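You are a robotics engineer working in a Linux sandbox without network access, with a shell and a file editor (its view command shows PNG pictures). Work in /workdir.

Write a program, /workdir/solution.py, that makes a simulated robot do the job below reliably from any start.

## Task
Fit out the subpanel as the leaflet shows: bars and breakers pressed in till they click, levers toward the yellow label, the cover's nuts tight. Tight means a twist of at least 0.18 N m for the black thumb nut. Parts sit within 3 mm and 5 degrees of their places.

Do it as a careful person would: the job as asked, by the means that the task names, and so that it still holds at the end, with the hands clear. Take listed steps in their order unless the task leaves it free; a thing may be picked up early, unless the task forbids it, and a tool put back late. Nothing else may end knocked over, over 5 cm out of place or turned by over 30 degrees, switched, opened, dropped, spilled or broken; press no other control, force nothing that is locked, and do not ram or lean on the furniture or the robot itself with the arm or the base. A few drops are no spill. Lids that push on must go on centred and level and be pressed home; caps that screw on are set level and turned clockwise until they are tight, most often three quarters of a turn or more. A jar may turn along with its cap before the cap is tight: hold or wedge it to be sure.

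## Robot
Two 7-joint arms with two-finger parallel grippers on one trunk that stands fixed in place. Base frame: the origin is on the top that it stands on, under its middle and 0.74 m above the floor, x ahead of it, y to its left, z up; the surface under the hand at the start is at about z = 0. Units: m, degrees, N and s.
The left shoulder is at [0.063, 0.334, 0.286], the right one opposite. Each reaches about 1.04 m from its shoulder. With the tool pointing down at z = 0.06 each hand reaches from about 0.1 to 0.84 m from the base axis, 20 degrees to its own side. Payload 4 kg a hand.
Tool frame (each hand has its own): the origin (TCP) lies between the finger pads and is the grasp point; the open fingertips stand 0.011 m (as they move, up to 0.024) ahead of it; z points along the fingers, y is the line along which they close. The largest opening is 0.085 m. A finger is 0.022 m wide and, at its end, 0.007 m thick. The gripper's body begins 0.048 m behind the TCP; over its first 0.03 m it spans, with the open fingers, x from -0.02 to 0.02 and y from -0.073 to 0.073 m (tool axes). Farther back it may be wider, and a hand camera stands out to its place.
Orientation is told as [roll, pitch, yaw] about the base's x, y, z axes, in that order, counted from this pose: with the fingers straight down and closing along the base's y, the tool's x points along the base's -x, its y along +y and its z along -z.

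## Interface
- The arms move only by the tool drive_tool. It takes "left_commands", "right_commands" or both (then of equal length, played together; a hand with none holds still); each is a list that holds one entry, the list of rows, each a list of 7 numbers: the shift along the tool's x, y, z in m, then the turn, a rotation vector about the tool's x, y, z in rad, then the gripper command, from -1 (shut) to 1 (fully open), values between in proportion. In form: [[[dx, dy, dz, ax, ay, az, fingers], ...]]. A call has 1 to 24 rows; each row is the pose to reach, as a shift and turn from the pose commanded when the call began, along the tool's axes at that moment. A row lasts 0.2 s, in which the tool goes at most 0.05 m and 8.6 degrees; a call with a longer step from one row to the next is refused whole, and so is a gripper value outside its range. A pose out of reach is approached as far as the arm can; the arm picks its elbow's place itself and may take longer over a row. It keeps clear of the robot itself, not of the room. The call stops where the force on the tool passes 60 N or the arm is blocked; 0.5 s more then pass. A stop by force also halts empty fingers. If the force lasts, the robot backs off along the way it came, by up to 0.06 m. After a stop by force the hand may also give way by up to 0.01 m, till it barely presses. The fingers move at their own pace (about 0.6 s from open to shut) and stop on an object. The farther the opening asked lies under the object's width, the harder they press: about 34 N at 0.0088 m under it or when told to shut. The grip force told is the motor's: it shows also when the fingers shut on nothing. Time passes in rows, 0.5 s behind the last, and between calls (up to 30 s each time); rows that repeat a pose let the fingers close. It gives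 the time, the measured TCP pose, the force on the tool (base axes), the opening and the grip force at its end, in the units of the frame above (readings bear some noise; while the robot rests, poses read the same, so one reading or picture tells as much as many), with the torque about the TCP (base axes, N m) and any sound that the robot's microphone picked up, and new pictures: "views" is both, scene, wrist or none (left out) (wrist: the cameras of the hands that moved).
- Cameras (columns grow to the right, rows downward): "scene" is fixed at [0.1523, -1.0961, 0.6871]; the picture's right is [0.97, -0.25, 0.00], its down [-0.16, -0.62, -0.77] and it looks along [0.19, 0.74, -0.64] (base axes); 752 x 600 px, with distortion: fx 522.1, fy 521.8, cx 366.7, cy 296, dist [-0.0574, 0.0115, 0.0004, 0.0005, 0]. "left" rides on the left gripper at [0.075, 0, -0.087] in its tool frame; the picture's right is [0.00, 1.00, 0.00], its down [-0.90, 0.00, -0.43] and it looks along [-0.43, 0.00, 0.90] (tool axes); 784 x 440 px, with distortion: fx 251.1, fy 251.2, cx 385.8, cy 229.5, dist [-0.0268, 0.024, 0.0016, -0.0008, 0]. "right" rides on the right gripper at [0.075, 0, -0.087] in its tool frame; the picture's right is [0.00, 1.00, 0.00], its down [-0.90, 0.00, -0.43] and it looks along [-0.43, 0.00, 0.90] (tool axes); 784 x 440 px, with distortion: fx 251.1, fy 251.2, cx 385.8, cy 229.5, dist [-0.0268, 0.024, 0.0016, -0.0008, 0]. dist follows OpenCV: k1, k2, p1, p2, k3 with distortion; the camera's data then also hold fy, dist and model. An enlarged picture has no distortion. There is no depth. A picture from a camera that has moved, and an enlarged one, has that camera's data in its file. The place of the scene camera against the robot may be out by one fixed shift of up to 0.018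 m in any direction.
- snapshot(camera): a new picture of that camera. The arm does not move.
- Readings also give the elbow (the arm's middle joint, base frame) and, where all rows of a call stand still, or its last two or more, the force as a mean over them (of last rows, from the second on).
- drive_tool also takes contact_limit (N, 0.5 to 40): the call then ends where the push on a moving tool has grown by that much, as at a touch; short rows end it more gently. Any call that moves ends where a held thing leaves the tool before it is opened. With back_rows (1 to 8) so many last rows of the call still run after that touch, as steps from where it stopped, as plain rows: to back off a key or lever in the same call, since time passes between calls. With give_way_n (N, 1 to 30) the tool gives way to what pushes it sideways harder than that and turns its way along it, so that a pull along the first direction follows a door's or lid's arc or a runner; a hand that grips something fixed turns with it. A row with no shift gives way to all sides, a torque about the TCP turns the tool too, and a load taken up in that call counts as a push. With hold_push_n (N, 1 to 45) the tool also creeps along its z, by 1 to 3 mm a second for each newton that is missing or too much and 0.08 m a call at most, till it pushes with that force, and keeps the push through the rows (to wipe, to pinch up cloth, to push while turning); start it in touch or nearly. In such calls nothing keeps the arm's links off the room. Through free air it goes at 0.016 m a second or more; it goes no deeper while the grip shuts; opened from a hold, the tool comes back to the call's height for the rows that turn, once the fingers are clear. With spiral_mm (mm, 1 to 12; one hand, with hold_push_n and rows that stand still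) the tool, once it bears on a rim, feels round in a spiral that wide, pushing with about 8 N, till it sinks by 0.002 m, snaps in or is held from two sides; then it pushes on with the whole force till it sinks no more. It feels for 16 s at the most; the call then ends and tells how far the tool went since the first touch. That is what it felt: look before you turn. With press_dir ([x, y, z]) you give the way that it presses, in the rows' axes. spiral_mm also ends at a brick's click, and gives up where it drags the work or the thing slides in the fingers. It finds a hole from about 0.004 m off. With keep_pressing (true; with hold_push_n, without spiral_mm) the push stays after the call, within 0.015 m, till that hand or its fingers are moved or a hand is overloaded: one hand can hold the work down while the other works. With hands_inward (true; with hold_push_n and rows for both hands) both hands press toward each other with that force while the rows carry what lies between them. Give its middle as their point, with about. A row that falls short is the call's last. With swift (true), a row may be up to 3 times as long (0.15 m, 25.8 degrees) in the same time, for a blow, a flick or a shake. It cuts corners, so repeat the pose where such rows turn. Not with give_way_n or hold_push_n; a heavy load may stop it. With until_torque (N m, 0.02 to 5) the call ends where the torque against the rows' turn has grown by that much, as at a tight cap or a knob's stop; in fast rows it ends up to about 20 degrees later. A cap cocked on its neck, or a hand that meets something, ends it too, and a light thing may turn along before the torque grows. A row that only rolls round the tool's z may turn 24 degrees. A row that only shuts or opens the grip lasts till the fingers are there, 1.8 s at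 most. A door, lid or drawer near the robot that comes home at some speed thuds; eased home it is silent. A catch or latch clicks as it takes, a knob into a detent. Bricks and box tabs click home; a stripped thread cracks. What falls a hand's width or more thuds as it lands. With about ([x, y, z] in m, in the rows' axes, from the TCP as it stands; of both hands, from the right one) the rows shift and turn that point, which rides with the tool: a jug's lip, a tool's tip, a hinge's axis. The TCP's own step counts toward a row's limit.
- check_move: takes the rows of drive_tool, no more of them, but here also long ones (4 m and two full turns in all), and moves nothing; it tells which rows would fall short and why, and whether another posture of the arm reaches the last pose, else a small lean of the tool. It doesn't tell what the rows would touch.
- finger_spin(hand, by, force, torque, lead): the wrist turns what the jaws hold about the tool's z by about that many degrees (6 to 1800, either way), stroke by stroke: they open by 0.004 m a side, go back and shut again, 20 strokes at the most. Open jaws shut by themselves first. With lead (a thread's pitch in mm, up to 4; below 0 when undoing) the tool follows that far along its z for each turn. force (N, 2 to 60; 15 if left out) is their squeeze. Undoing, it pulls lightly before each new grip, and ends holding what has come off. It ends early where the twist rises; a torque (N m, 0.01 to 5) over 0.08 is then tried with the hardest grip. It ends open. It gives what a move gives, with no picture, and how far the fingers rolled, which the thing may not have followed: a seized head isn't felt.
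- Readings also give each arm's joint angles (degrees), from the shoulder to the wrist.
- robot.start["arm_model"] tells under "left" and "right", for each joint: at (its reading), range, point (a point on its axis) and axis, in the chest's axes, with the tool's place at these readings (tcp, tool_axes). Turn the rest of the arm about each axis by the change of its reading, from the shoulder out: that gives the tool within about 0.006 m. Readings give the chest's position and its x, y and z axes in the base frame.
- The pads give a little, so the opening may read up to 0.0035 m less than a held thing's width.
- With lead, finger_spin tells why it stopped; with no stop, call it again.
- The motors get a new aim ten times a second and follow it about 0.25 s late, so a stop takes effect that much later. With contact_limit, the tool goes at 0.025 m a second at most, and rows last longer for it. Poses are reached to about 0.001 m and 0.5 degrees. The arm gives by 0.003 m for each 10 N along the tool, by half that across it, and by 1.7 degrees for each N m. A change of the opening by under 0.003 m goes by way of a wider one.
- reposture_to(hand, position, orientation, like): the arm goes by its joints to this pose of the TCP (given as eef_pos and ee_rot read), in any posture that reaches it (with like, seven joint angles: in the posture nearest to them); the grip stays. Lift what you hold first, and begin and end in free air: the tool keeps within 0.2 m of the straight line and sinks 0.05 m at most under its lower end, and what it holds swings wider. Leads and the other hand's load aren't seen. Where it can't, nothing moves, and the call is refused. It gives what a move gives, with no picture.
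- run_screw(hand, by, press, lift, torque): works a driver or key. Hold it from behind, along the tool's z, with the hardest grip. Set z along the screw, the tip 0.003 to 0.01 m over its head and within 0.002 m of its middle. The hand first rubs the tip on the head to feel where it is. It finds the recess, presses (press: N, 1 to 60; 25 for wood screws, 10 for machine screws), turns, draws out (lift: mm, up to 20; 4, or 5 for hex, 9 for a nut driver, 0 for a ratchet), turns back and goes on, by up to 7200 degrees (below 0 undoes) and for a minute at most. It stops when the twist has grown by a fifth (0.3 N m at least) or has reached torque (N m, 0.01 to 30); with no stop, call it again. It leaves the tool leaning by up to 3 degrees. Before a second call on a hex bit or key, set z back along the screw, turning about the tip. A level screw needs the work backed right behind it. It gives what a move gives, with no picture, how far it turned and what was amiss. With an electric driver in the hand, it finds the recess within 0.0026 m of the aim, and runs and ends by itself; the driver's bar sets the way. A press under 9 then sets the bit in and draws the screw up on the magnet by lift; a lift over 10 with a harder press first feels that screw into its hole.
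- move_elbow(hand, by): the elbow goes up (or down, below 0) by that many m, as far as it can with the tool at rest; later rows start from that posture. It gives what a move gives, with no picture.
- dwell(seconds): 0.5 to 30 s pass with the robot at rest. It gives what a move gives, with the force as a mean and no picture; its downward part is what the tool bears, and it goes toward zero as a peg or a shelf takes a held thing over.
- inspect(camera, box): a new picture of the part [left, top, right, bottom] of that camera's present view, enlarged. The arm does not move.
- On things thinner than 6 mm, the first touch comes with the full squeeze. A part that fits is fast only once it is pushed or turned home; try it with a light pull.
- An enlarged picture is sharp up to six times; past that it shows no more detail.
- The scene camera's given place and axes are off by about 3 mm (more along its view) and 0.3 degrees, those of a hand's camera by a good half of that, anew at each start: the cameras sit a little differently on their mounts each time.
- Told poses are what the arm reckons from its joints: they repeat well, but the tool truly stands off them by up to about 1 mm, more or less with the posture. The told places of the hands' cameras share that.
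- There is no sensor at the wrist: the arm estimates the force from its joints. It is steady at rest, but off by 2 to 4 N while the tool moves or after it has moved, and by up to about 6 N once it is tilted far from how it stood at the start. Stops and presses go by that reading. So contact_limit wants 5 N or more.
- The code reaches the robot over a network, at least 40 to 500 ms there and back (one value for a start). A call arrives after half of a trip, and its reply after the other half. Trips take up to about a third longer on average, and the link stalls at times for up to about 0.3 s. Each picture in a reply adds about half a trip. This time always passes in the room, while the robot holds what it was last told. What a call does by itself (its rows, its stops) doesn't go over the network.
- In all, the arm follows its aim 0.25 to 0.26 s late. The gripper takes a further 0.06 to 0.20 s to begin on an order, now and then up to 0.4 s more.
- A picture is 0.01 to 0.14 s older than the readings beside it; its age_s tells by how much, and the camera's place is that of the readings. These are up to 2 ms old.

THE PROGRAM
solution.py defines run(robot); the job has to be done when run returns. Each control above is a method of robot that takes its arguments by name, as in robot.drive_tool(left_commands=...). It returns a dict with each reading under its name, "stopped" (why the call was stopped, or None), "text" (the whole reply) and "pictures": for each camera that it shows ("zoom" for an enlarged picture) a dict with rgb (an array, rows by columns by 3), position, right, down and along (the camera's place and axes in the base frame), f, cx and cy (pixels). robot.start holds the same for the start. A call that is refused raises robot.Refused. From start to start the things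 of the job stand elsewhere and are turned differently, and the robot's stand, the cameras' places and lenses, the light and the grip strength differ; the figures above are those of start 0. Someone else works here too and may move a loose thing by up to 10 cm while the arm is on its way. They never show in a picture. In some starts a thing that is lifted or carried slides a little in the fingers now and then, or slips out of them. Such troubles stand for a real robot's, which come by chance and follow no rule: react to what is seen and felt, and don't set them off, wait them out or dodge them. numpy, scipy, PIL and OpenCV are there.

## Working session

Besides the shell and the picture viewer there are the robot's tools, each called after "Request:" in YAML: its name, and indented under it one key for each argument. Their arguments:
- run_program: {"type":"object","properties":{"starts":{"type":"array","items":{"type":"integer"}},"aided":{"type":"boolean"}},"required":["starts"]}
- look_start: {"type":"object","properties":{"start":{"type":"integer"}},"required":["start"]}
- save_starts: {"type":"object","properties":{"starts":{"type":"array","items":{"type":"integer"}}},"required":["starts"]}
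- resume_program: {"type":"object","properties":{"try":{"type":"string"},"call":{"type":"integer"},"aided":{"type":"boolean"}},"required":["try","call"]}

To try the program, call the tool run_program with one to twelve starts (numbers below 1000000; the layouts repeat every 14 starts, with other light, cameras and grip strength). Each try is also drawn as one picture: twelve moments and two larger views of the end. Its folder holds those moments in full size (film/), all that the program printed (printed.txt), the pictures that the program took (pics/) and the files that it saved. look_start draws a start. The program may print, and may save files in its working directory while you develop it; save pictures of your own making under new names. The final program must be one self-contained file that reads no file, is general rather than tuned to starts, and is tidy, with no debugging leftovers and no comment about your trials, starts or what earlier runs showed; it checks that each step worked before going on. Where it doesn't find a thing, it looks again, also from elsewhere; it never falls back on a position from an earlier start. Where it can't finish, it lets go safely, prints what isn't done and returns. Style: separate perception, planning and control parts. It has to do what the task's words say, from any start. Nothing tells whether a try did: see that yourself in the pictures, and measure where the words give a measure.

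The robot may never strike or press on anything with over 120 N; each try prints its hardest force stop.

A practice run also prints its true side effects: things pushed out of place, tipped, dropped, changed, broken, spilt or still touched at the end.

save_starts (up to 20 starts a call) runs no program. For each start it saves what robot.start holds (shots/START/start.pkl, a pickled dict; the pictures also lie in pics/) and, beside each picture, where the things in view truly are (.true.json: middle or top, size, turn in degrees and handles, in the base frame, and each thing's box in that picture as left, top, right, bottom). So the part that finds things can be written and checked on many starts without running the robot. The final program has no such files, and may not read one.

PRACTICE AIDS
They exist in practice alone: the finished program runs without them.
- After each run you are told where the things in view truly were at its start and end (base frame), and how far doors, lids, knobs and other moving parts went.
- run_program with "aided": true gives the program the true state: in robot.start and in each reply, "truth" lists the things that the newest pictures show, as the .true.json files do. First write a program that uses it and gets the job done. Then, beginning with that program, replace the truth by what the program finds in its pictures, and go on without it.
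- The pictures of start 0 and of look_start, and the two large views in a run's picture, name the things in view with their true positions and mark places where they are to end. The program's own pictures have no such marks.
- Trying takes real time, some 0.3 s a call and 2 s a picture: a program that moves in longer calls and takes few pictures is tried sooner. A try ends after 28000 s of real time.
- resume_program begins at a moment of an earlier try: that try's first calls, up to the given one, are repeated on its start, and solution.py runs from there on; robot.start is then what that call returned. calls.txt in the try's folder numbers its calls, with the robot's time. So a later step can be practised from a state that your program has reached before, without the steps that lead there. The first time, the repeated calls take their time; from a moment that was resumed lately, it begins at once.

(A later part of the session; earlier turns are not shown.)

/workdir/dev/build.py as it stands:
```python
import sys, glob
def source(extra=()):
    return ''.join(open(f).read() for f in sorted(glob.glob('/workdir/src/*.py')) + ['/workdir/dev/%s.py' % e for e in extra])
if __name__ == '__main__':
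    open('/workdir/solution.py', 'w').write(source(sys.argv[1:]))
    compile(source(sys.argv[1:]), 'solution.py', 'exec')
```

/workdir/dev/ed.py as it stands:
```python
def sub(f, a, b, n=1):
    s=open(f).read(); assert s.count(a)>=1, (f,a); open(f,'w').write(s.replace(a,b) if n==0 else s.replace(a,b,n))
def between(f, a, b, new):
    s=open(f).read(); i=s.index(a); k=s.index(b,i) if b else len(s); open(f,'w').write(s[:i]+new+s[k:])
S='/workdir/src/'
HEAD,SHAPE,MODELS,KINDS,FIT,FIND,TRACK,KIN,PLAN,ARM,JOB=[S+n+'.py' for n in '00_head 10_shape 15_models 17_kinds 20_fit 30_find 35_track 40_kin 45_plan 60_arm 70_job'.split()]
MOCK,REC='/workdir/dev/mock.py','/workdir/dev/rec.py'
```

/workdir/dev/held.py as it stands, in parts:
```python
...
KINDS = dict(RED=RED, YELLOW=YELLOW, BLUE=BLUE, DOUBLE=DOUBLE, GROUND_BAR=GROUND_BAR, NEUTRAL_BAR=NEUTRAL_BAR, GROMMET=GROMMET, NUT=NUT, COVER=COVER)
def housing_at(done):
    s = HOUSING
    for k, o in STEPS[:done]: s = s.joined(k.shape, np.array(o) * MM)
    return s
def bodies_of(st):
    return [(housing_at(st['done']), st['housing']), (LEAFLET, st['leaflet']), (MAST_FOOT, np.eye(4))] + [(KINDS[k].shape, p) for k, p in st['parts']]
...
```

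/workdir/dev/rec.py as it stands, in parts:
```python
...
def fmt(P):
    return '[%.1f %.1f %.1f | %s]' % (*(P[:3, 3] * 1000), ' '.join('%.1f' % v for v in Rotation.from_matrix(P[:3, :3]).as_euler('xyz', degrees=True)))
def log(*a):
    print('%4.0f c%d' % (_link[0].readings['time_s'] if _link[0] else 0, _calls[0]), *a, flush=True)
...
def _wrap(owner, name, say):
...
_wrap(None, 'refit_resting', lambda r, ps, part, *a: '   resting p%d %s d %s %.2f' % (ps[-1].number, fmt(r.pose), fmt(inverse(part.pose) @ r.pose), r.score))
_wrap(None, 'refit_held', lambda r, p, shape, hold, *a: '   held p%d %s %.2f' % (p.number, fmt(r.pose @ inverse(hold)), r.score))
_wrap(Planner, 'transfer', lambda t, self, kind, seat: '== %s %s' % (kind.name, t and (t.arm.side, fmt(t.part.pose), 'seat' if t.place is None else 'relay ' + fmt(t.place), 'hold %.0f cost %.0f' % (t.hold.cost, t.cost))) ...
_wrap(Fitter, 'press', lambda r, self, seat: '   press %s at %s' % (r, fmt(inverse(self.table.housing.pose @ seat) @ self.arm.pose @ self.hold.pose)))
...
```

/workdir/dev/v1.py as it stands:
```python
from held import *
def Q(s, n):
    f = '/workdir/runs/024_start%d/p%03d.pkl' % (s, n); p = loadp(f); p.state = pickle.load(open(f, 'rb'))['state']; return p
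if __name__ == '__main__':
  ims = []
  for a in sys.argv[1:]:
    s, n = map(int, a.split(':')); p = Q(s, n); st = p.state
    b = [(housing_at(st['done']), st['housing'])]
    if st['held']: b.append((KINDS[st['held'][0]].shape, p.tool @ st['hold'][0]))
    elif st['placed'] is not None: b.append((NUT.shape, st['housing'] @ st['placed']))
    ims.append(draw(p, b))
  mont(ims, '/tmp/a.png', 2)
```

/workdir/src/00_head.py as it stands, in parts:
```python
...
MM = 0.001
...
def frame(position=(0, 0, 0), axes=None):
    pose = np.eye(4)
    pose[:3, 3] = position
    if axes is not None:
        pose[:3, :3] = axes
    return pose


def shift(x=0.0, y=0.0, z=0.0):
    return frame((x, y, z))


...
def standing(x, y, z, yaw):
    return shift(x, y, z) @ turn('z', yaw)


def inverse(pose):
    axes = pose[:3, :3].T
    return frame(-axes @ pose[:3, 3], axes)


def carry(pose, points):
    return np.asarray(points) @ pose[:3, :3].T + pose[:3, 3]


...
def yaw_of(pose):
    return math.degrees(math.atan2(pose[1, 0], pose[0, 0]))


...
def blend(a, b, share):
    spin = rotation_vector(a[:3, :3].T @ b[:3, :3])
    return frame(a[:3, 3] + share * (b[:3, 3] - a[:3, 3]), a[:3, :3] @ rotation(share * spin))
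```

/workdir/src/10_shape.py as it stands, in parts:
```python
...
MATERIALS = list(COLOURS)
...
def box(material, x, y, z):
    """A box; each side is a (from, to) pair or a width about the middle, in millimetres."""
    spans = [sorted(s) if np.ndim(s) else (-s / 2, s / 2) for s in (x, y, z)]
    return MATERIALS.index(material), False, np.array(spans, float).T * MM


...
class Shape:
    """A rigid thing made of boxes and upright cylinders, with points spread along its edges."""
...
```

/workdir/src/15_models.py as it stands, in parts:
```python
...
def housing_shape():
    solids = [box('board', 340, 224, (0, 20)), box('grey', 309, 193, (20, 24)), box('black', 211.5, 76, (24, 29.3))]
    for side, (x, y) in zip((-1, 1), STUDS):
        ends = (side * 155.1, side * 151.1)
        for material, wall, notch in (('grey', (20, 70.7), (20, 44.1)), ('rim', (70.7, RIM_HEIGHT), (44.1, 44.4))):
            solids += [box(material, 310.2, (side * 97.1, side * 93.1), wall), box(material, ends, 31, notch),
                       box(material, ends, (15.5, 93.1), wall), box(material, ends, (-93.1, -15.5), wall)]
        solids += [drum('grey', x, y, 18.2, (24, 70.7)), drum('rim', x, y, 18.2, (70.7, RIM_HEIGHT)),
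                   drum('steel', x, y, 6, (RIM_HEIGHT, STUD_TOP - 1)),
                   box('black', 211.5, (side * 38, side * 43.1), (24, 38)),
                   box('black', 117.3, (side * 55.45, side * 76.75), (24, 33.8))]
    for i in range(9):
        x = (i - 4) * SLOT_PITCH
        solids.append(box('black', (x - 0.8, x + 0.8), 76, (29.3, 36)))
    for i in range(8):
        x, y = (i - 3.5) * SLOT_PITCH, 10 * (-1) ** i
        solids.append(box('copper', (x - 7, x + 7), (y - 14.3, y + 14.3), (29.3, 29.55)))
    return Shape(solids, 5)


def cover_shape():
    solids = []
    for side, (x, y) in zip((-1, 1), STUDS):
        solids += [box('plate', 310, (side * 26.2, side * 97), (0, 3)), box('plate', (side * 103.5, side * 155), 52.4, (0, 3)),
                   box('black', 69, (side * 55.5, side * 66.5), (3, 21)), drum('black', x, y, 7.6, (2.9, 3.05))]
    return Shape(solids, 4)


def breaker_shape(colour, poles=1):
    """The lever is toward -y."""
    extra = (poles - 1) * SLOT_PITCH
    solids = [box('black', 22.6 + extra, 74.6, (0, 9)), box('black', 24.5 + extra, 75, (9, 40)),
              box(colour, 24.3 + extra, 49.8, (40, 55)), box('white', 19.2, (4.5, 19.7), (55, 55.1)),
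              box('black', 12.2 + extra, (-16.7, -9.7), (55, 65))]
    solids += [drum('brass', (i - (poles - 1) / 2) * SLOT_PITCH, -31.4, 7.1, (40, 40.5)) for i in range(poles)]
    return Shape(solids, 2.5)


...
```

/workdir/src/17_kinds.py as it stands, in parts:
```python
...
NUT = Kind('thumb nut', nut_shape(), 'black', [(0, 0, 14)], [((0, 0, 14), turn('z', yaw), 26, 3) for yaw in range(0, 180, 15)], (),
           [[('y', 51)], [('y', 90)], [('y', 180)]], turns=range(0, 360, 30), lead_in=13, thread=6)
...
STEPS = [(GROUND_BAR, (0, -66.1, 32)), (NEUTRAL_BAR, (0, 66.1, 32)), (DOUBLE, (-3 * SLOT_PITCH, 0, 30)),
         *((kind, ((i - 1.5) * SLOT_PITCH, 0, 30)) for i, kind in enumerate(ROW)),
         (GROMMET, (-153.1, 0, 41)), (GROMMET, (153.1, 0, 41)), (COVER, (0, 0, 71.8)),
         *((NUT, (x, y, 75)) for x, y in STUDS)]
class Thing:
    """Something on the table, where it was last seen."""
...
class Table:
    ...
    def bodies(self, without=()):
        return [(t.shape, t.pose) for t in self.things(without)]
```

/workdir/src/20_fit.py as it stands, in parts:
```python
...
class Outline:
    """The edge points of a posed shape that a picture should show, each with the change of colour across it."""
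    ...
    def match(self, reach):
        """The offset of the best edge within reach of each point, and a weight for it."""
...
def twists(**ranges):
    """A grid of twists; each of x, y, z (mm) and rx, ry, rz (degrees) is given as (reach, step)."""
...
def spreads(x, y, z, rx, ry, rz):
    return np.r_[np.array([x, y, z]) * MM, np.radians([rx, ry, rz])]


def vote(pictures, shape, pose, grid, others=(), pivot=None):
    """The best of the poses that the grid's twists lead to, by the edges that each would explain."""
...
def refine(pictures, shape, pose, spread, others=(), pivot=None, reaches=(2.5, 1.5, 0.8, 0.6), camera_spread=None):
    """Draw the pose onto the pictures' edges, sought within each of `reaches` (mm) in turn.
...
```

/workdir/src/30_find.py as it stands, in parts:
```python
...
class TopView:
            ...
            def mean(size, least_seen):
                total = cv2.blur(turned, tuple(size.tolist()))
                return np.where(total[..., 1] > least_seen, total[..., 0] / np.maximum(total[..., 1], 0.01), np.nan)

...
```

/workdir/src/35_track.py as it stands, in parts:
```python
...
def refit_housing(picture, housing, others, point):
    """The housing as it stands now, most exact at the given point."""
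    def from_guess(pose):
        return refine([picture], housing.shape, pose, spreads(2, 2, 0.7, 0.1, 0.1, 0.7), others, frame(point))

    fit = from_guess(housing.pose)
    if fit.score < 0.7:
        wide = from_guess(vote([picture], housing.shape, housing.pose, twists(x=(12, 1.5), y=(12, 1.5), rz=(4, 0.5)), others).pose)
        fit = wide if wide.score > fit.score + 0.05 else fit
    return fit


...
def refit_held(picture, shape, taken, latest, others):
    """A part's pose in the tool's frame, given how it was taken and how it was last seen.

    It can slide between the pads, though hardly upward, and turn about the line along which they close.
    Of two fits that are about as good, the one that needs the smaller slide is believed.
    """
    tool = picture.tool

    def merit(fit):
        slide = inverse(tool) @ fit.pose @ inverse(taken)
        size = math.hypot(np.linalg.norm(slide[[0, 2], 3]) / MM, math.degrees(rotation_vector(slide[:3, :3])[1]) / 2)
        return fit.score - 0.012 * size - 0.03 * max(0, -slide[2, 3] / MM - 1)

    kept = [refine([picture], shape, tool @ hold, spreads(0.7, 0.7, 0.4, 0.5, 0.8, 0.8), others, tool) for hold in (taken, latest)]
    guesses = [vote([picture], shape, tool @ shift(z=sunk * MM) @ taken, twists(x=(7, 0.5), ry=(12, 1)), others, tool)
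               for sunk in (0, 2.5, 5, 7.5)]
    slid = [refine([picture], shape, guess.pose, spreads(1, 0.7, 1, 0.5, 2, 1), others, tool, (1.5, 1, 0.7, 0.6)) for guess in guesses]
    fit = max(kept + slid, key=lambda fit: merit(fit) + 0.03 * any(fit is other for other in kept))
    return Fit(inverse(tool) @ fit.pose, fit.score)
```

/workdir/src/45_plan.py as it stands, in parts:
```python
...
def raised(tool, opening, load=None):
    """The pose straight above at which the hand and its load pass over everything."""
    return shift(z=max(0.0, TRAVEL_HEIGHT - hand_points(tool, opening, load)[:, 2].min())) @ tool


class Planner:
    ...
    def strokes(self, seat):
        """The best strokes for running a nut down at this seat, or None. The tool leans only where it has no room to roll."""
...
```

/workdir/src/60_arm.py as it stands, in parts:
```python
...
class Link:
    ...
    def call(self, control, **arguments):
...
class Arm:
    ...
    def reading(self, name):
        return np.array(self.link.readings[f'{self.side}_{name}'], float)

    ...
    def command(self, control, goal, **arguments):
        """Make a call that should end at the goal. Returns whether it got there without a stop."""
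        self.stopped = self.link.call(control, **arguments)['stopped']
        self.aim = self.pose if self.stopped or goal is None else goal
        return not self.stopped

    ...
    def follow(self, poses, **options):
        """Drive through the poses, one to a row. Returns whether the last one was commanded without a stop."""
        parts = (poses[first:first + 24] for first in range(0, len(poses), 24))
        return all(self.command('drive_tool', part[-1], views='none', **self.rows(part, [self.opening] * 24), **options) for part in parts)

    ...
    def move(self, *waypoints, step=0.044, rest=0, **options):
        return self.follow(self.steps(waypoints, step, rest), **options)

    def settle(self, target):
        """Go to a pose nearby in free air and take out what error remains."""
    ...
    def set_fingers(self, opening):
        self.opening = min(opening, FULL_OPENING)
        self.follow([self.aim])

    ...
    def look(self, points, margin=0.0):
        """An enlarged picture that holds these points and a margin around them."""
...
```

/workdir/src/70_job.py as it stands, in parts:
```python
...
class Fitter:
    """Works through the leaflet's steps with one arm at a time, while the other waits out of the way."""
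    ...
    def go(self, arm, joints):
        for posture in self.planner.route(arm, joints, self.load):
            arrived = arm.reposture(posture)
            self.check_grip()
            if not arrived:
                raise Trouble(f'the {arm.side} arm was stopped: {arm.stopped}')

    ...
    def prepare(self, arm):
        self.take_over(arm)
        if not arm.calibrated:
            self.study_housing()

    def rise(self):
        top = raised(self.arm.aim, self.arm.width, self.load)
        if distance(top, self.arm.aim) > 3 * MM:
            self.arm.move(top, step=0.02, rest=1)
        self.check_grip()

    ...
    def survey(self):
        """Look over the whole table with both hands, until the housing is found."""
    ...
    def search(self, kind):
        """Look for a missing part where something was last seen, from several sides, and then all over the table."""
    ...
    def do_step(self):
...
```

View /tmp/a.png

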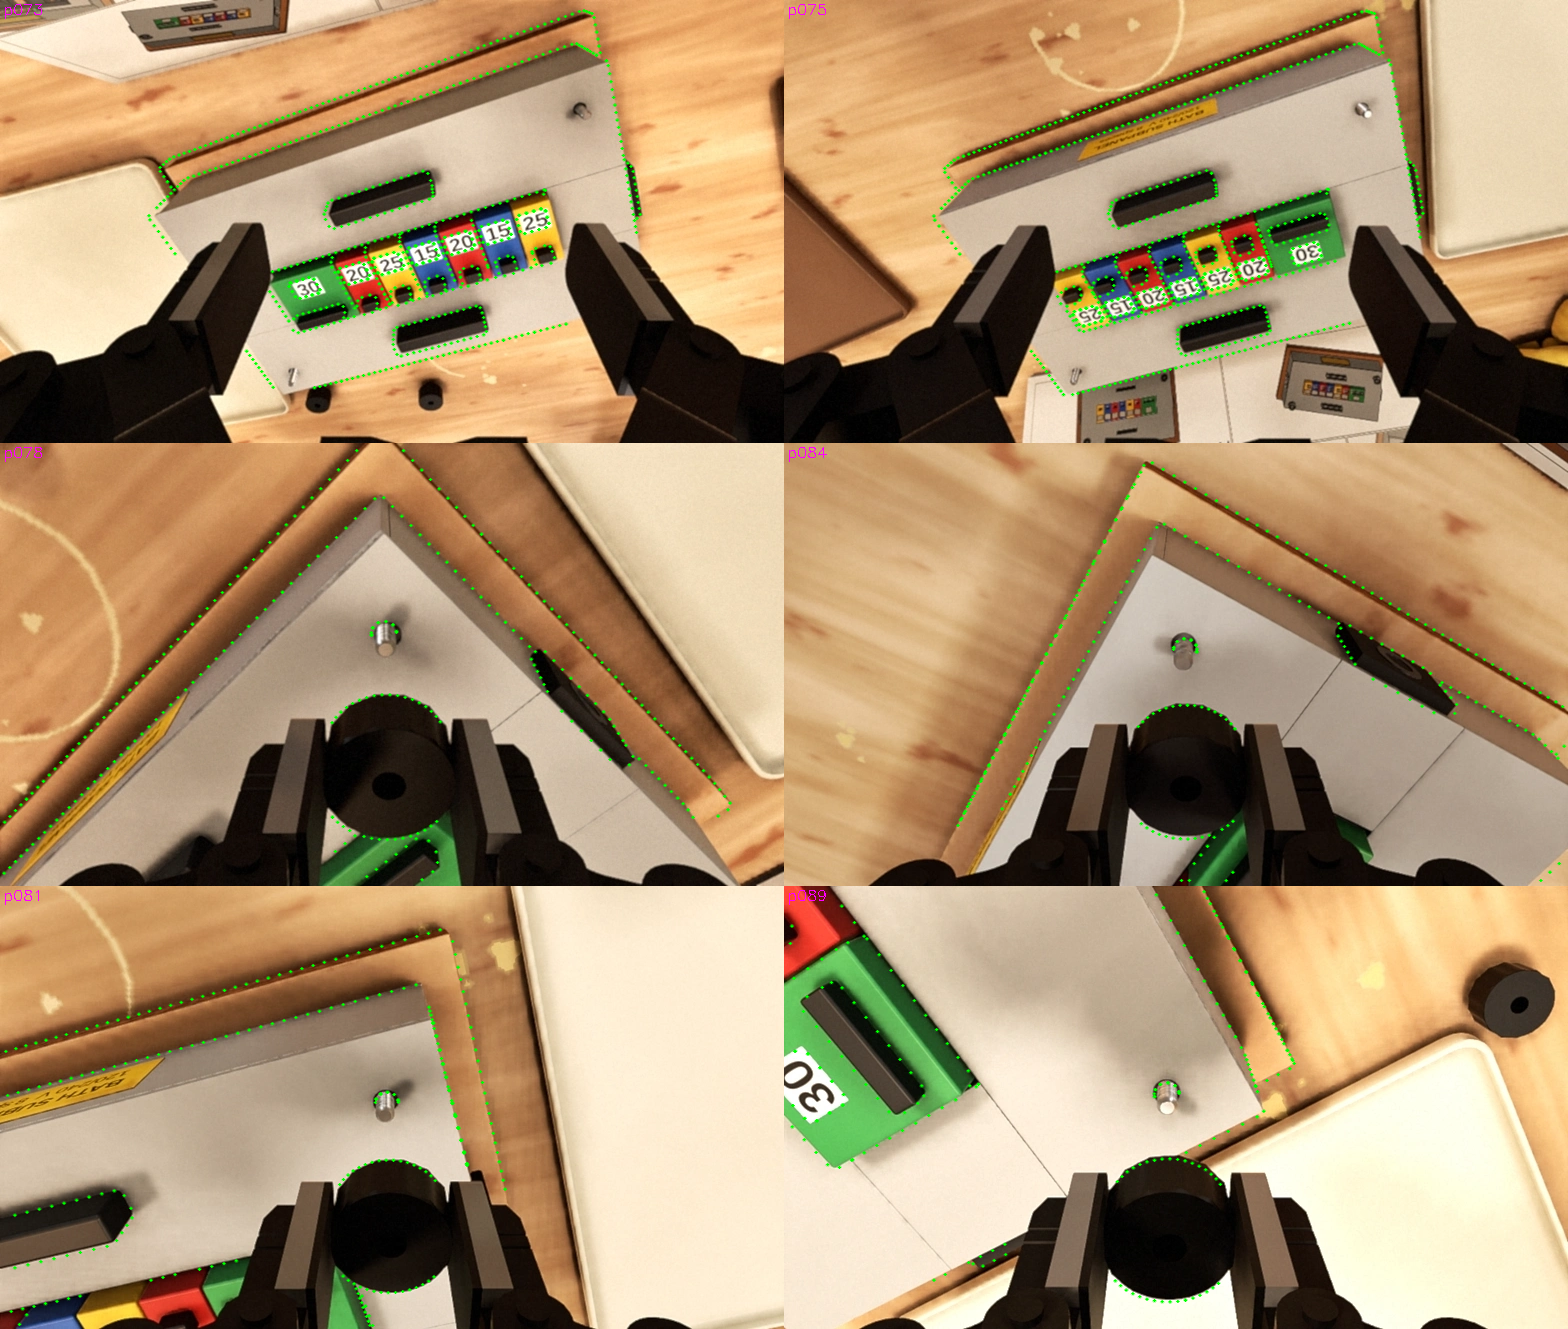

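```bash
cd /workdir/dev; cat > v2.py <<'E'
from v1 import *
import re as _re
def cases():
    for s in (56, 58, 59, 60, 62, 63, 68):
        txt = open('/workdir/runs/024_start%d/printed.txt' % s).read()
        ns = [int(n) for n in _re.findall(r'  housing p(\d+)', txt)]
        for n in ns:
            if n < 112: yield s, n
def others_of(p):
    st = p.state; b = bodies_of(st)[1:]
    if st['held']: b.append((KINDS[st['held'][0]].shape, p.tool @ st['hold'][0]))
    elif st['placed'] is not None: b.append((STEPS[st['done']][0].shape, st['housing'] @ st['placed']))
    return b
if __name__ == '__main__':
  stat = collections.defaultdict(list)
  for s, n in list(cases())[::2]:
    p = Q(s, n); st = p.state; shape = housing_at(st['done']); others = others_of(p)
    point = carry(st['housing'], np.array(STEPS[st['done']][1]) * MM)
    fit = refine([p], shape, st['housing'], spreads(1, 1, 0.5, 0.1, 0.1, 0.3), others, frame(point))
    o = Outline(p, shape, fit.pose, others); off, w = o.match(max(2, 1.0 * MM * o.scale))
    hit = (np.abs(off) < 1 + 0.3 * MM * o.scale) * np.minimum(1.5 * w, 1)
    for a, b, h, l in zip(*o.sides, hit, o.local):
        key = tuple(sorted([MATERIALS[a], MATERIALS[b]]))
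        if 'board' in key: key += (round(l[2] / MM),)
        stat[st['done'] >= 12, key].append(h)
  for k, v in sorted(stat.items(), key=lambda kv: (kv[0][0], -len(kv[1]))):
    if len(v) > 150: print(k, len(v), '%.2f' % np.mean(v))
E
OMP_NUM_THREADS=1 python3 -W ignore v2.py; grep -n -B8 -A12 "not where it was" ../runs/024_start56/printed.txt | cut -c1-170
```

```text
(False, ('grey', 'rim')) 11958 0.95
(False, ('pale', 'shade')) 11173 0.85
(False, ('black', 'grey')) 8954 0.81
(False, ('black', 'copper')) 7770 0.98
(False, ('rim', 'table')) 6375 0.83
(False, ('copper', 'steel')) 5136 0.93
(False, ('grey', 'pale')) 3564 0.99
(False, ('board', 'rim', 71)) 1683 0.89
(False, ('black', 'green')) 1621 0.78
(False, ('red', 'white')) 1550 1.00
(False, ('copper', 'green')) 1351 0.10
(False, ('black', 'brass')) 1322 1.00
(False, ('copper', 'grey')) 1186 0.84
(False, ('blue', 'white')) 1155 1.00
(False, ('white', 'yellow')) 1030 1.00
(False, ('black', 'red')) 1029 0.91
(False, ('board', 'table', 20)) 1025 0.23
(False, ('green', 'white')) 921 1.00
(False, ('black', 'yellow')) 830 0.96
(False, ('black', 'blue')) 830 0.86
(False, ('green', 'grey')) 371 0.54
(False, ('blue', 'red')) 365 0.95
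(False, ('blue', 'yellow')) 359 0.93
(False, ('black', 'shade')) 290 0.44
(False, ('green', 'red')) 289 0.67
(False, ('red', 'yellow')) 282 0.25
(False, ('black', 'pale')) 182 0.97
(True, ('board', 'table', 0)) 803 0.87
(True, ('board', 'grey', 20)) 750 0.53
(True, ('black', 'plate')) 484 0.53
(True, ('board', 'table', 20)) 377 0.24
(True, ('green', 'plate')) 209 0.80
(True, ('black', 'green')) 191 0.77
(True, ('green', 'white')) 158 0.96
(True, ('blue', 'white')) 158 1.00
(True, ('board', 'plate', 75)) 152 0.88
(True, ('black', 'grey')) 151 0.72
42- 179 c86    press True at [-0.7 0.3 0.8 | 0.1 0.7 -0.1] 
43- 183 c89    housing p19 [-0.4 0.0 0.2 | -0.0 -0.0 0.0] 0.90 
44- 183 c89    in seat p19 [-0.4 0.1 1.3 | 0.1 0.5 -0.2] 
45- 183 c89 == green breaker ('right', '[241.1 274.4 0.5 | 0.0 0.0 -37.0]', 'seat', 'hold 0 cost 9') 
46- 189 c92    resting p20 [241.6 272.3 -0.8 | 0.0 0.0 -37.1] d [1.7 -1.4 -1.3 | 0.0 0.0 -0.1] 0.91 
47- 196 c95    resting p21 [246.7 280.5 -3.0 | 0.0 0.1 -37.3] d [-0.8 9.6 -2.2 | 0.0 0.0 -0.2] 0.08 
48- 199 c98 find p22 
49-        green breaker [321.0 295.5 -0.7 | -0.0 -0.0 -36.7] 0.90 
50:green breaker: it is not where it was
51- 199 c98 == green breaker ('right', '[321.0 295.5 -0.7 | -0.0 -0.0 -36.7]', 'seat', 'hold 0 cost 8') 
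52- 203 c101    resting p23 [320.2 295.8 -1.0 | -0.0 0.0 -36.6] d [-0.8 -0.2 -0.3 | 0.0 0.0 0.1] 0.92 
53- 209 c104    resting p24 [320.1 295.8 -0.9 | 0.0 0.1 -36.6] d [-0.1 -0.1 0.1 | 0.0 0.1 -0.0] 0.96 
54- 218 c108    picked w 50.2 (49.8) off [-0.0 0.0 -0.5 | 0.0 0.0 0.0] 
55- 224 c111    held p25 [0.6 -0.7 12.0 | -0.0 -1.5 -0.1] 0.85 
56- 224 c111    housing p25 [-0.3 -0.2 -0.1 | 0.0 0.0 0.0] 0.92 
57- 233 c116    held p26 [0.5 -0.9 12.6 | -0.0 -1.3 -0.1] 0.85 
58- 233 c116    housing p26 [0.4 -0.1 0.0 | 0.0 0.0 -0.0] 0.91 
59- 240 c120      drive_tool 8 stopped: stopped in row 11 (right hand): the force on the tool changed by as mu | heard: snap | F [1.2, -1.7, -3.4] z 104.1 w 50.2 
60- 240 c120    press True at [-0.3 0.0 0.2 | 0.0 0.3 0.1] 
61- 243 c123    housing p27 [-0.0 0.0 0.0 | 0.0 0.0 0.0] 0.89 
62- 243 c123    in seat p27 [-0.2 0.1 -0.5 | 0.1 -0.4 0.1] 
```

```bash
cd /workdir/runs; sed -i 's/r.pose @ inverse(hold)), r.score))/r.pose @ inverse(hold)), r.score))/' ../dev/rec.py; python3 - <<'E'
import re,glob
for d in sorted(glob.glob('024_*')):
    kind=None
    for l in open(d+'/printed.txt'):
        m=re.search(r'== (\w+ ?\w*) \(',l)
        if m: kind=m.group(1)
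        m=re.search(r'held p(\d+) \[(\S+) (\S+) (\S+) \| (\S+) (\S+) (\S+)\] (\S+)',l)
        if m and int(m.group(1))<112:
            x,y,z,a,b,c,s=map(float,m.groups()[1:])
            if abs(x)>2 or abs(z)>2 or abs(b)>3 or s<0.6: print(d[4:],kind,l.strip()[:90])
        if 'press' in l and kind!='thumb nut':
            v=[float(t) for t in re.findall(r'-?\d+\.\d',l.split('at')[1])]
            if 'False' in l or max(abs(v[0]),abs(v[1]))>1.5 or abs(v[2])>2.5: print(d[4:],kind,'     ',l.strip())
E
```

```text
start56 green bar 118 c50    held p12 [-1.2 -0.9 2.9 | 0.2 1.0 0.2] 0.84
start56 green bar 127 c55    held p13 [-1.2 -0.9 2.8 | 0.2 0.7 0.3] 0.78
start56 green breaker 224 c111    held p25 [0.6 -0.7 12.0 | -0.0 -1.5 -0.1] 0.85
start56 green breaker 233 c116    held p26 [0.5 -0.9 12.6 | -0.0 -1.3 -0.1] 0.85
start56 red breaker 424 c223    held p46 [-0.2 -1.0 2.2 | -0.0 0.3 -0.1] 0.92
start56 yellow breaker 512 c272    held p55 [-1.9 -0.6 6.1 | 0.2 1.0 -0.0] 0.95
start56 yellow breaker 520 c277    held p56 [-1.7 -0.8 5.9 | 0.1 1.3 -0.1] 0.93
start58 green breaker 256 c124    held p25 [-0.8 -0.5 2.4 | 0.0 -0.0 0.2] 0.80
start58 thumb nut 1219 c569    held p103 [-0.0 -0.4 -0.1 | 0.1 -0.6 -0.2] 0.52
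start59 white bar 170 c77    held p17 [-0.6 0.5 0.3 | -0.1 0.8 0.2] 0.59
start59 red breaker 263 c131    held p27 [-0.2 0.3 2.5 | -0.0 -0.5 -0.1] 0.92
start59 red breaker 271 c136    held p28 [-0.2 0.1 2.3 | 0.0 -0.0 -0.1] 0.92
start59 blue breaker 369 c190    held p38 [-0.8 -0.0 2.1 | 0.1 1.0 0.3] 0.83
start59 thumb nut 984 c523    held p97 [-1.1 0.3 2.3 | -0.1 -1.9 -0.0] 0.85
start59 thumb nut 988 c526    held p98 [-1.0 0.3 2.4 | -0.1 -1.8 -0.0] 0.87
start62 thumb nut 994 c478    held p92 [-1.9 0.5 2.6 | -0.1 0.2 -0.0] 0.54
start62 thumb nut 1005 c485    held p93 [5.0 0.6 7.4 | -0.2 -7.9 0.1] 0.47
start62 thumb nut 1121 c555    held p94 [-4.2 0.1 2.7 | -0.0 -11.4 -0.0] 0.34
start62 thumb nut 1315 c635    held p110 [-3.3 0.3 2.6 | -0.1 3.0 -0.0] 0.58
start62 thumb nut 1326 c642    held p111 [-1.4 -0.0 -0.0 | -0.0 -11.8 -0.0] 0.47
start63 yellow breaker 532 c292    held p55 [-0.5 0.3 2.5 | -0.1 -0.3 0.1] 0.87
start63 yellow breaker 541 c297    held p56 [-0.5 0.1 2.1 | -0.1 -0.0 0.2] 0.92
start68 red breaker 324 c165    held p34 [0.2 0.2 2.1 | -0.1 0.8 0.0] 0.93
start68 blue breaker 415 c219    held p44 [0.6 -0.0 2.4 | 0.0 0.3 -0.3] 0.89
```

```bash
cd /workdir/dev; cat > v3.py <<'E'
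from v2 import *
rows = []
for s, n in cases():
    p = Q(s, n); st = p.state
    if st['done'] < int(sys.argv[1]) or (s == 62 and n > 78): continue
    shape = housing_at(st['done']); others = others_of(p)
    point = carry(st['housing'], np.array(STEPS[st['done']][1]) * MM)
    fit = refit_housing(p, Thing(shape, st['housing']), others, point)
    d = (carry(fit.pose, np.array(STEPS[st['done']][1]) * MM) - point) / MM
    rows.append((s, n, st['done'], fit.score, *d))
r = np.array(rows)
for k in np.unique(r[:, 2]):
    q = r[r[:, 2] == k]; print(int(k), len(q), 'score mean %.2f min %.2f' % (q[:, 3].mean(), q[:, 3].min()), 'rms', np.sqrt((q[:, 4:] ** 2).mean(0)).round(2), 'max', np.abs(q[:, 4:]).max(0).round(1))
E
OMP_NUM_THREADS=1 python3 -W ignore v3.py 9
python3 - <<'E'
from ed import *
sub(MODELS, "solids = [box('board', 340, 224, (0, 20)), box('grey', 309, 193, (20, 24)), box('black', 211.5, 76, (24, 29.3))]",
 "solids = [box('board', 340, 224, (0, 19.7)), box('table', 340, 224, (19.7, 20)), box('grey', 309, 193, (20, 24)),\n              box('black', 211.5, 76, (24, 29.3))]")
between(MODELS, "def cover_shape", "def breaker_shape", '''def cover_shape():
    solids = []
    for side in (-1, 1):
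        solids.append(box('black', 69, (side * 55.5, side * 66.5), (3, 21)))
        for material, z in (('grey', (0, 2.7)), ('plate', (2.7, 3))):
            solids += [box(material, 310, (side * 26.2, side * 97), z), box(material, (side * 103.5, side * 155), 52.4, z)]
    return Shape(solids, 4)


''')
E
OMP_NUM_THREADS=1 python3 -W ignore v3.py 9;  OMP_NUM_THREADS=1 python3 -W ignore v2.py | grep -E "True|board|table"
```

```text
9 21 score mean 0.76 min 0.66 rms [0.34 0.29 0.25] max [0.9 0.9 0.6]
10 21 score mean 0.80 min 0.66 rms [0.5  0.15 0.4 ] max [1.5 0.3 0.9]
11 21 score mean 0.74 min 0.60 rms [0.3  0.31 0.22] max [1.1 0.6 0.7]
12 31 score mean 0.63 min 0.32 rms [0.76 0.44 0.35] max [3.2 0.9 1. ]
13 13 score mean 0.76 min 0.61 rms [1.16 0.78 0.24] max [3.4 2.1 0.6]
9 21 score mean 0.82 min 0.72 rms [0.34 0.29 0.24] max [0.9 0.9 0.6]
10 21 score mean 0.82 min 0.73 rms [0.5  0.14 0.38] max [1.5 0.3 0.8]
11 21 score mean 0.77 min 0.60 rms [0.3  0.31 0.22] max [1.1 0.6 0.7]
12 31 score mean 0.76 min 0.59 rms [0.46 0.58 0.58] max [1.3 1.1 1.7]
13 13 score mean 0.79 min 0.67 rms [1.39 0.69 0.37] max [3.5 1.7 0.8]
(False, ('rim', 'table')) 8238 0.86
(False, ('grey', 'table')) 252 0.59
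(True, ('board', 'table', 20)) 2049 0.94
(True, ('grey', 'plate')) 1303 0.68
(True, ('grey', 'table')) 952 0.61
(True, ('board', 'table', 0)) 706 0.77
(True, ('plate', 'table')) 687 0.89
(True, ('black', 'plate')) 321 0.69
(True, ('green', 'plate')) 221 0.76
(True, ('black', 'grey')) 198 0.56
(True, ('black', 'green')) 192 0.76
(True, ('green', 'white')) 158 0.84
(True, ('blue', 'white')) 158 0.85
```

```bash
cd /workdir/dev; cat > v4.py <<'E'
from v2 import *
for s, n in cases():
    p = Q(s, n); st = p.state
    if st['done'] < 12 or (s == 62 and n > 78): continue
    shape = housing_at(st['done']); others = others_of(p)
    point = carry(st['housing'], np.array(STEPS[st['done']][1]) * MM)
    fit = refit_housing(p, Thing(shape, st['housing']), others, point)
    stud = carry(fit.pose, np.array(STEPS[st['done']][1]) * MM)
    line = '%d %d %d %s %.2f stud %s d %s' % (s, n, st['done'], p.side, fit.score, (stud / MM).round(1), ((stud - point) / MM).round(1))
    if st['placed'] is not None and not st['held']:
        pose = fit.pose @ st['placed']; b = [(shape, fit.pose)]
        g = vote([p], NUT.shape, pose @ shift(z=3 * MM), twists(x=(5, 1), y=(5, 1), z=(6, 3)), b)
        f = refine([p], NUT.shape, g.pose, spreads(2, 2, 4, .1, .1, .1), b)
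        line += '  nut %s %.2f' % ((f.pose[:3, 3] / MM).round(1), f.score)
    print(line)
E
OMP_NUM_THREADS=1 python3 -W ignore v4.py
```

```text
56 75 12 right 0.94 stud [ 246.  -199.9   74.6] d [ 0.3 -0.5  0.9]
56 76 12 right 0.90 stud [ 245.9 -199.7   74.9] d [-0.3  0.5  0.4]
56 77 12 right 0.90 stud [ 245.7 -200.1   74.6] d [ 0.   0.1 -0.2]  nut [ 245.5 -199.5   80.2] 0.93
56 78 12 right 0.88 stud [ 245.1 -200.4   74.5] d [-0.7 -0.1 -0.1]  nut [ 244.9 -199.8   75.6] 0.93
56 81 13 right 0.74 stud [ 469.1 -410.7   75.1] d [ 2.2  1.4 -0.3]
56 82 13 right 0.70 stud [ 469.3 -410.5   75. ] d [0.8 0.4 0.1]
56 83 13 right 0.73 stud [ 470.4 -410.3   75.2] d [1.7 0.5 0.3]  nut [ 469.7 -410.3   80.6] 0.91
56 84 13 right 0.67 stud [ 470.8 -409.1   75.2] d [1.7 1.7 0.2]  nut [ 470.4 -409.1   74.9] 0.88
58 81 12 left 0.69 stud [466.6 276.4  75.3] d [0.2 0.7 0.3]
58 82 12 left 0.64 stud [466.6 275.7  74.3] d [ 0.7 -0.5 -0.5]
58 83 12 left 0.74 stud [466.2 277.   74.7] d [ 0.1  1.  -0.3]  nut [466.  276.5  79.4] 0.93
58 84 12 left 0.84 stud [465.8 277.5  74.8] d [ 0.1  0.6 -0.1]  nut [465.9 277.8  74.1] 0.90
58 85 12 left 0.73 stud [466.7 277.5  73.9] d [ 1.   0.2 -0.9]  nut [465.5 277.6  74.4] 0.93
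59 81 12 left 0.77 stud [272.8 356.1  74.5] d [-0.5 -0.3  0.1]
59 82 12 left 0.62 stud [272.6 356.2  75.1] d [0.4 0.1 0.7]
59 89 12 left 0.72 stud [273.1 355.2  74.1] d [-0.1 -0.4 -0.4]
59 90 12 left 0.68 stud [273.  355.9  73.8] d [ 0.4  0.7 -0.4]
59 97 12 left 0.73 stud [272.2 355.2  74.7] d [-1.3 -0.9  0.2]
59 98 12 left 0.76 stud [272.4 355.5  74.6] d [-0.3  0.2 -0. ]
59 99 12 left 0.59 stud [273.2 354.7  74.7] d [ 0.5 -0.9  0. ]  nut [272.9 354.7  80.7] 0.93
59 100 12 left 0.61 stud [273.6 355.1  74.8] d [0.2 0.3 0. ]  nut [273.4 355.1  75. ] 0.93
59 101 12 left 0.61 stud [273.4 355.2  74.8] d [-0.4  0.3 -0.1]  nut [273.1 355.2  74.7] 0.92
59 107 13 left 0.70 stud [417.4  82.6  75. ] d [ 3.5 -0.4  0.3]
59 108 13 left 0.87 stud [417.4  85.2  75.6] d [0.1 0.1 0.5]
59 109 13 left 0.90 stud [417.7  85.4  75.2] d [0.6 0.1 0.3]  nut [417.8  85.5  80.8] 0.93
59 110 13 left 0.85 stud [417.8  85.7  75.4] d [0.  0.2 0.2]  nut [418.   85.7  76.2] 0.91
60 84 12 right 0.84 stud [ 434.4 -171.5   75.4] d [ 0.   1.1 -0.3]
60 91 12 right 0.74 stud [ 434.2 -172.9   75.7] d [ 0.1 -0.1  1.2]
60 92 12 right 0.63 stud [ 434.2 -172.8   75.3] d [ 0.5  0.1 -0. ]
60 93 12 right 0.91 stud [ 434.4 -172.4   74.8] d [ 0.4  0.4 -0.4]  nut [ 434.4 -171.9   80.9] 0.91
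60 94 12 right 0.84 stud [ 435.2 -171.5   73.7] d [ 0.9  1.  -1. ]  nut [ 434.2 -170.8   75.2] 0.90
62 78 12 right 0.70 stud [344.  301.   74.3] d [-0.   0.3 -0.2]
63 82 12 left 0.83 stud [445.6 222.6  74. ] d [-0.  -1.  -1.7]
63 83 12 left 0.84 stud [445.8 222.5  74.7] d [ 0.3 -0.3 -0.2]
63 84 12 left 0.76 stud [445.7 222.   74.2] d [ 0.3 -0.  -0.4]  nut [445.6 222.6  79.8] 0.93
68 81 12 left 0.92 stud [307.4 314.1  73.7] d [ 0.1  0.2 -1.1]
68 82 12 left 0.73 stud [307.2 314.   73.4] d [-0.1  0.4 -0.5]
68 83 12 left 0.77 stud [307.3 314.   73.8] d [-0.1  0.7  0.2]  nut [306.8 314.3  80.6] 0.93
68 84 12 left 0.71 stud [307.4 314.6  74.4] d [0.1 1.1 0.5]  nut [306.8 314.3  74.3] 0.93
68 90 13 left 0.92 stud [445.7  41.1  75.2] d [-1.1  0.5  0.1]
68 91 13 left 0.87 stud [445.5  41.4  74.3] d [ 0.5  0.4 -0.8]
68 92 13 left 0.86 stud [445.2  40.7  74.1] d [ 0.2 -0.5 -0.7]  nut [445.7  40.7  80.6] 0.93
68 93 13 left 0.76 stud [445.   40.7  75. ] d [0.3 0.  0.1]  nut [445.6  41.   74.9] 0.93
68 94 13 left 0.73 stud [444.9  40.4  75. ] d [ 0.  -0.2  0.1]  nut [445.6  40.9  74.9] 0.92
```

```bash
cd /workdir/dev; python3 - <<'E'
from ed import *
sub(REC, "_wrap(None, 'refit_held', lambda r, p, shape, hold, *a:", "_wrap(None, 'refit_held', lambda r, p, shape, taken, hold, *a:")
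sub(REC, "fmt(r.pose @ inverse(hold)), r.score))\n_wrap(Planner", "fmt(r.pose @ inverse(taken)), r.score))\n_wrap(Planner")
sub(TRACK, "for sunk in (0, 2.5, 5, 7.5)]", "for sunk in np.arange(0, 15, 2.5)]")
sub(TRACK, "fit = wide if wide.score > fit.score + 0.05 else fit", "fit = wide if wide.score > fit.score + 0.12 else fit")
E
cat > x12.py <<'E'


def jl(arm): return '%s F%s T%s w%.1f g%.0f' % (fmt(arm.pose), arm.reading('force'), arm.reading('ft_torque'), arm.width/MM, arm.reading('finger_force'))
def nut_truth(arm, at):
    r = arm.link.call('snapshot', camera=arm.side)
    ts = [t for t in r.get('truth', []) if 'nut' in t['name'] and np.linalg.norm(np.array(t['centre'][:2]) - at[:2]) < 0.02]
    return [(t['centre'], t['yaw']) for t in ts]
def torques(arm, n=4):
    out = []
    for _ in range(n):
        arm.link.call('dwell', seconds=0.5); out.append(arm.reading('ft_torque')[2])
    return np.array(out)
def tighten(self, seat):
    housing = self.table.housing
    self.rise()
    s = self.planner.strokes(seat); arm = s.arm
    self.prepare(arm); self.go(arm, s.joints)
    pose = housing.pose @ seat
    p = arm.look(carry(pose, NUT.shape.corners), 0.03)
    g = vote([p], NUT.shape, pose @ shift(z=3 * MM), twists(x=(5, 1), y=(5, 1), z=(6, 3)), self.table.bodies())
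    f = refine([p], NUT.shape, g.pose, spreads(2, 2, 4, .1, .1, .1), self.table.bodies()); log('nut', fmt(f.pose), f.score)
    centre = f.pose[:3, 3].copy(); hold = s.hold
    def at(deg): return standing(*centre, yaw_of(pose) + s.first - deg) @ inverse(hold.pose)
    def arc(step, deg=s.arc): return [at(d) for d in np.linspace(0, deg, 1 + math.ceil(deg / step))]
    arm.opening = 0.038
    arm.settle(raised(at(0), 0.038)); arm.move(at(0), step=5*MM, rest=1, contact_limit=8); log(jl(arm), nut_truth(arm, centre))
    def stroke(poses, squeeze):
        openings = [arm.opening] + [squeeze] * len(poses); arm.opening = squeeze; poses = [poses[0], *poses]
        arm.command('drive_tool', poses[-1], views='none', **arm.rows(poses, openings))
    def back():
        arm.opening = 0.034; arm.follow([arm.aim, *arc(23)[::-1]])
    for k in range(10):
        stroke(arc(23), 0.020); d = (arm.pose @ hold.pose)[:3, 3] - centre
        log(k, jl(arm), (d / MM).round(1), nut_truth(arm, centre) if k % 3 == 0 else '')
        centre[:2] += 0.5 * d[:2]; centre[2] -= 0.5 * MM
        back()
    for k in range(4):
        arm.set_fingers(0.034); log('open', jl(arm), torques(arm))
        arm.set_fingers(0.0); log('shut', jl(arm), torques(arm))
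        for d in range(15, 181, 15):
            arm.follow([at(d - 7.5), at(d), at(d)]); log(k, d, jl(arm), torques(arm, 3), nut_truth(arm, centre))
        arm.set_fingers(0.034); log('open', jl(arm), torques(arm), nut_truth(arm, centre))
        centre[2] = max(0.075, centre[2] - 0.5 * MM)
        back()
    arm.follow(arc(23, 90))
    for t in (0.2, 0.25, 0.3, 0.35, 0.4, 0.5):
        r = arm.link.call('finger_spin', hand=arm.side, by=60, force=15, torque=t, lead=1); arm.aim = arm.pose
        log('spin', t, r.get('stopped'), r.get('fingers rolled'), r.get('strokes'), jl(arm), nut_truth(arm, centre))
        arm.opening = 0.036; arm.follow([blend(arm.aim, at(90), u / 12) for u in range(1, 13)])
    self.rise()
Fitter.tighten = tighten
def run(robot):
    f = Fitter(robot)
    f.survey()
    f.steps = [STEPS[11], STEPS[12]]
    f.do_step(); f.do_step()
E
cd ..; python3 dev/build.py rec x12
```

```text
(no output)
```

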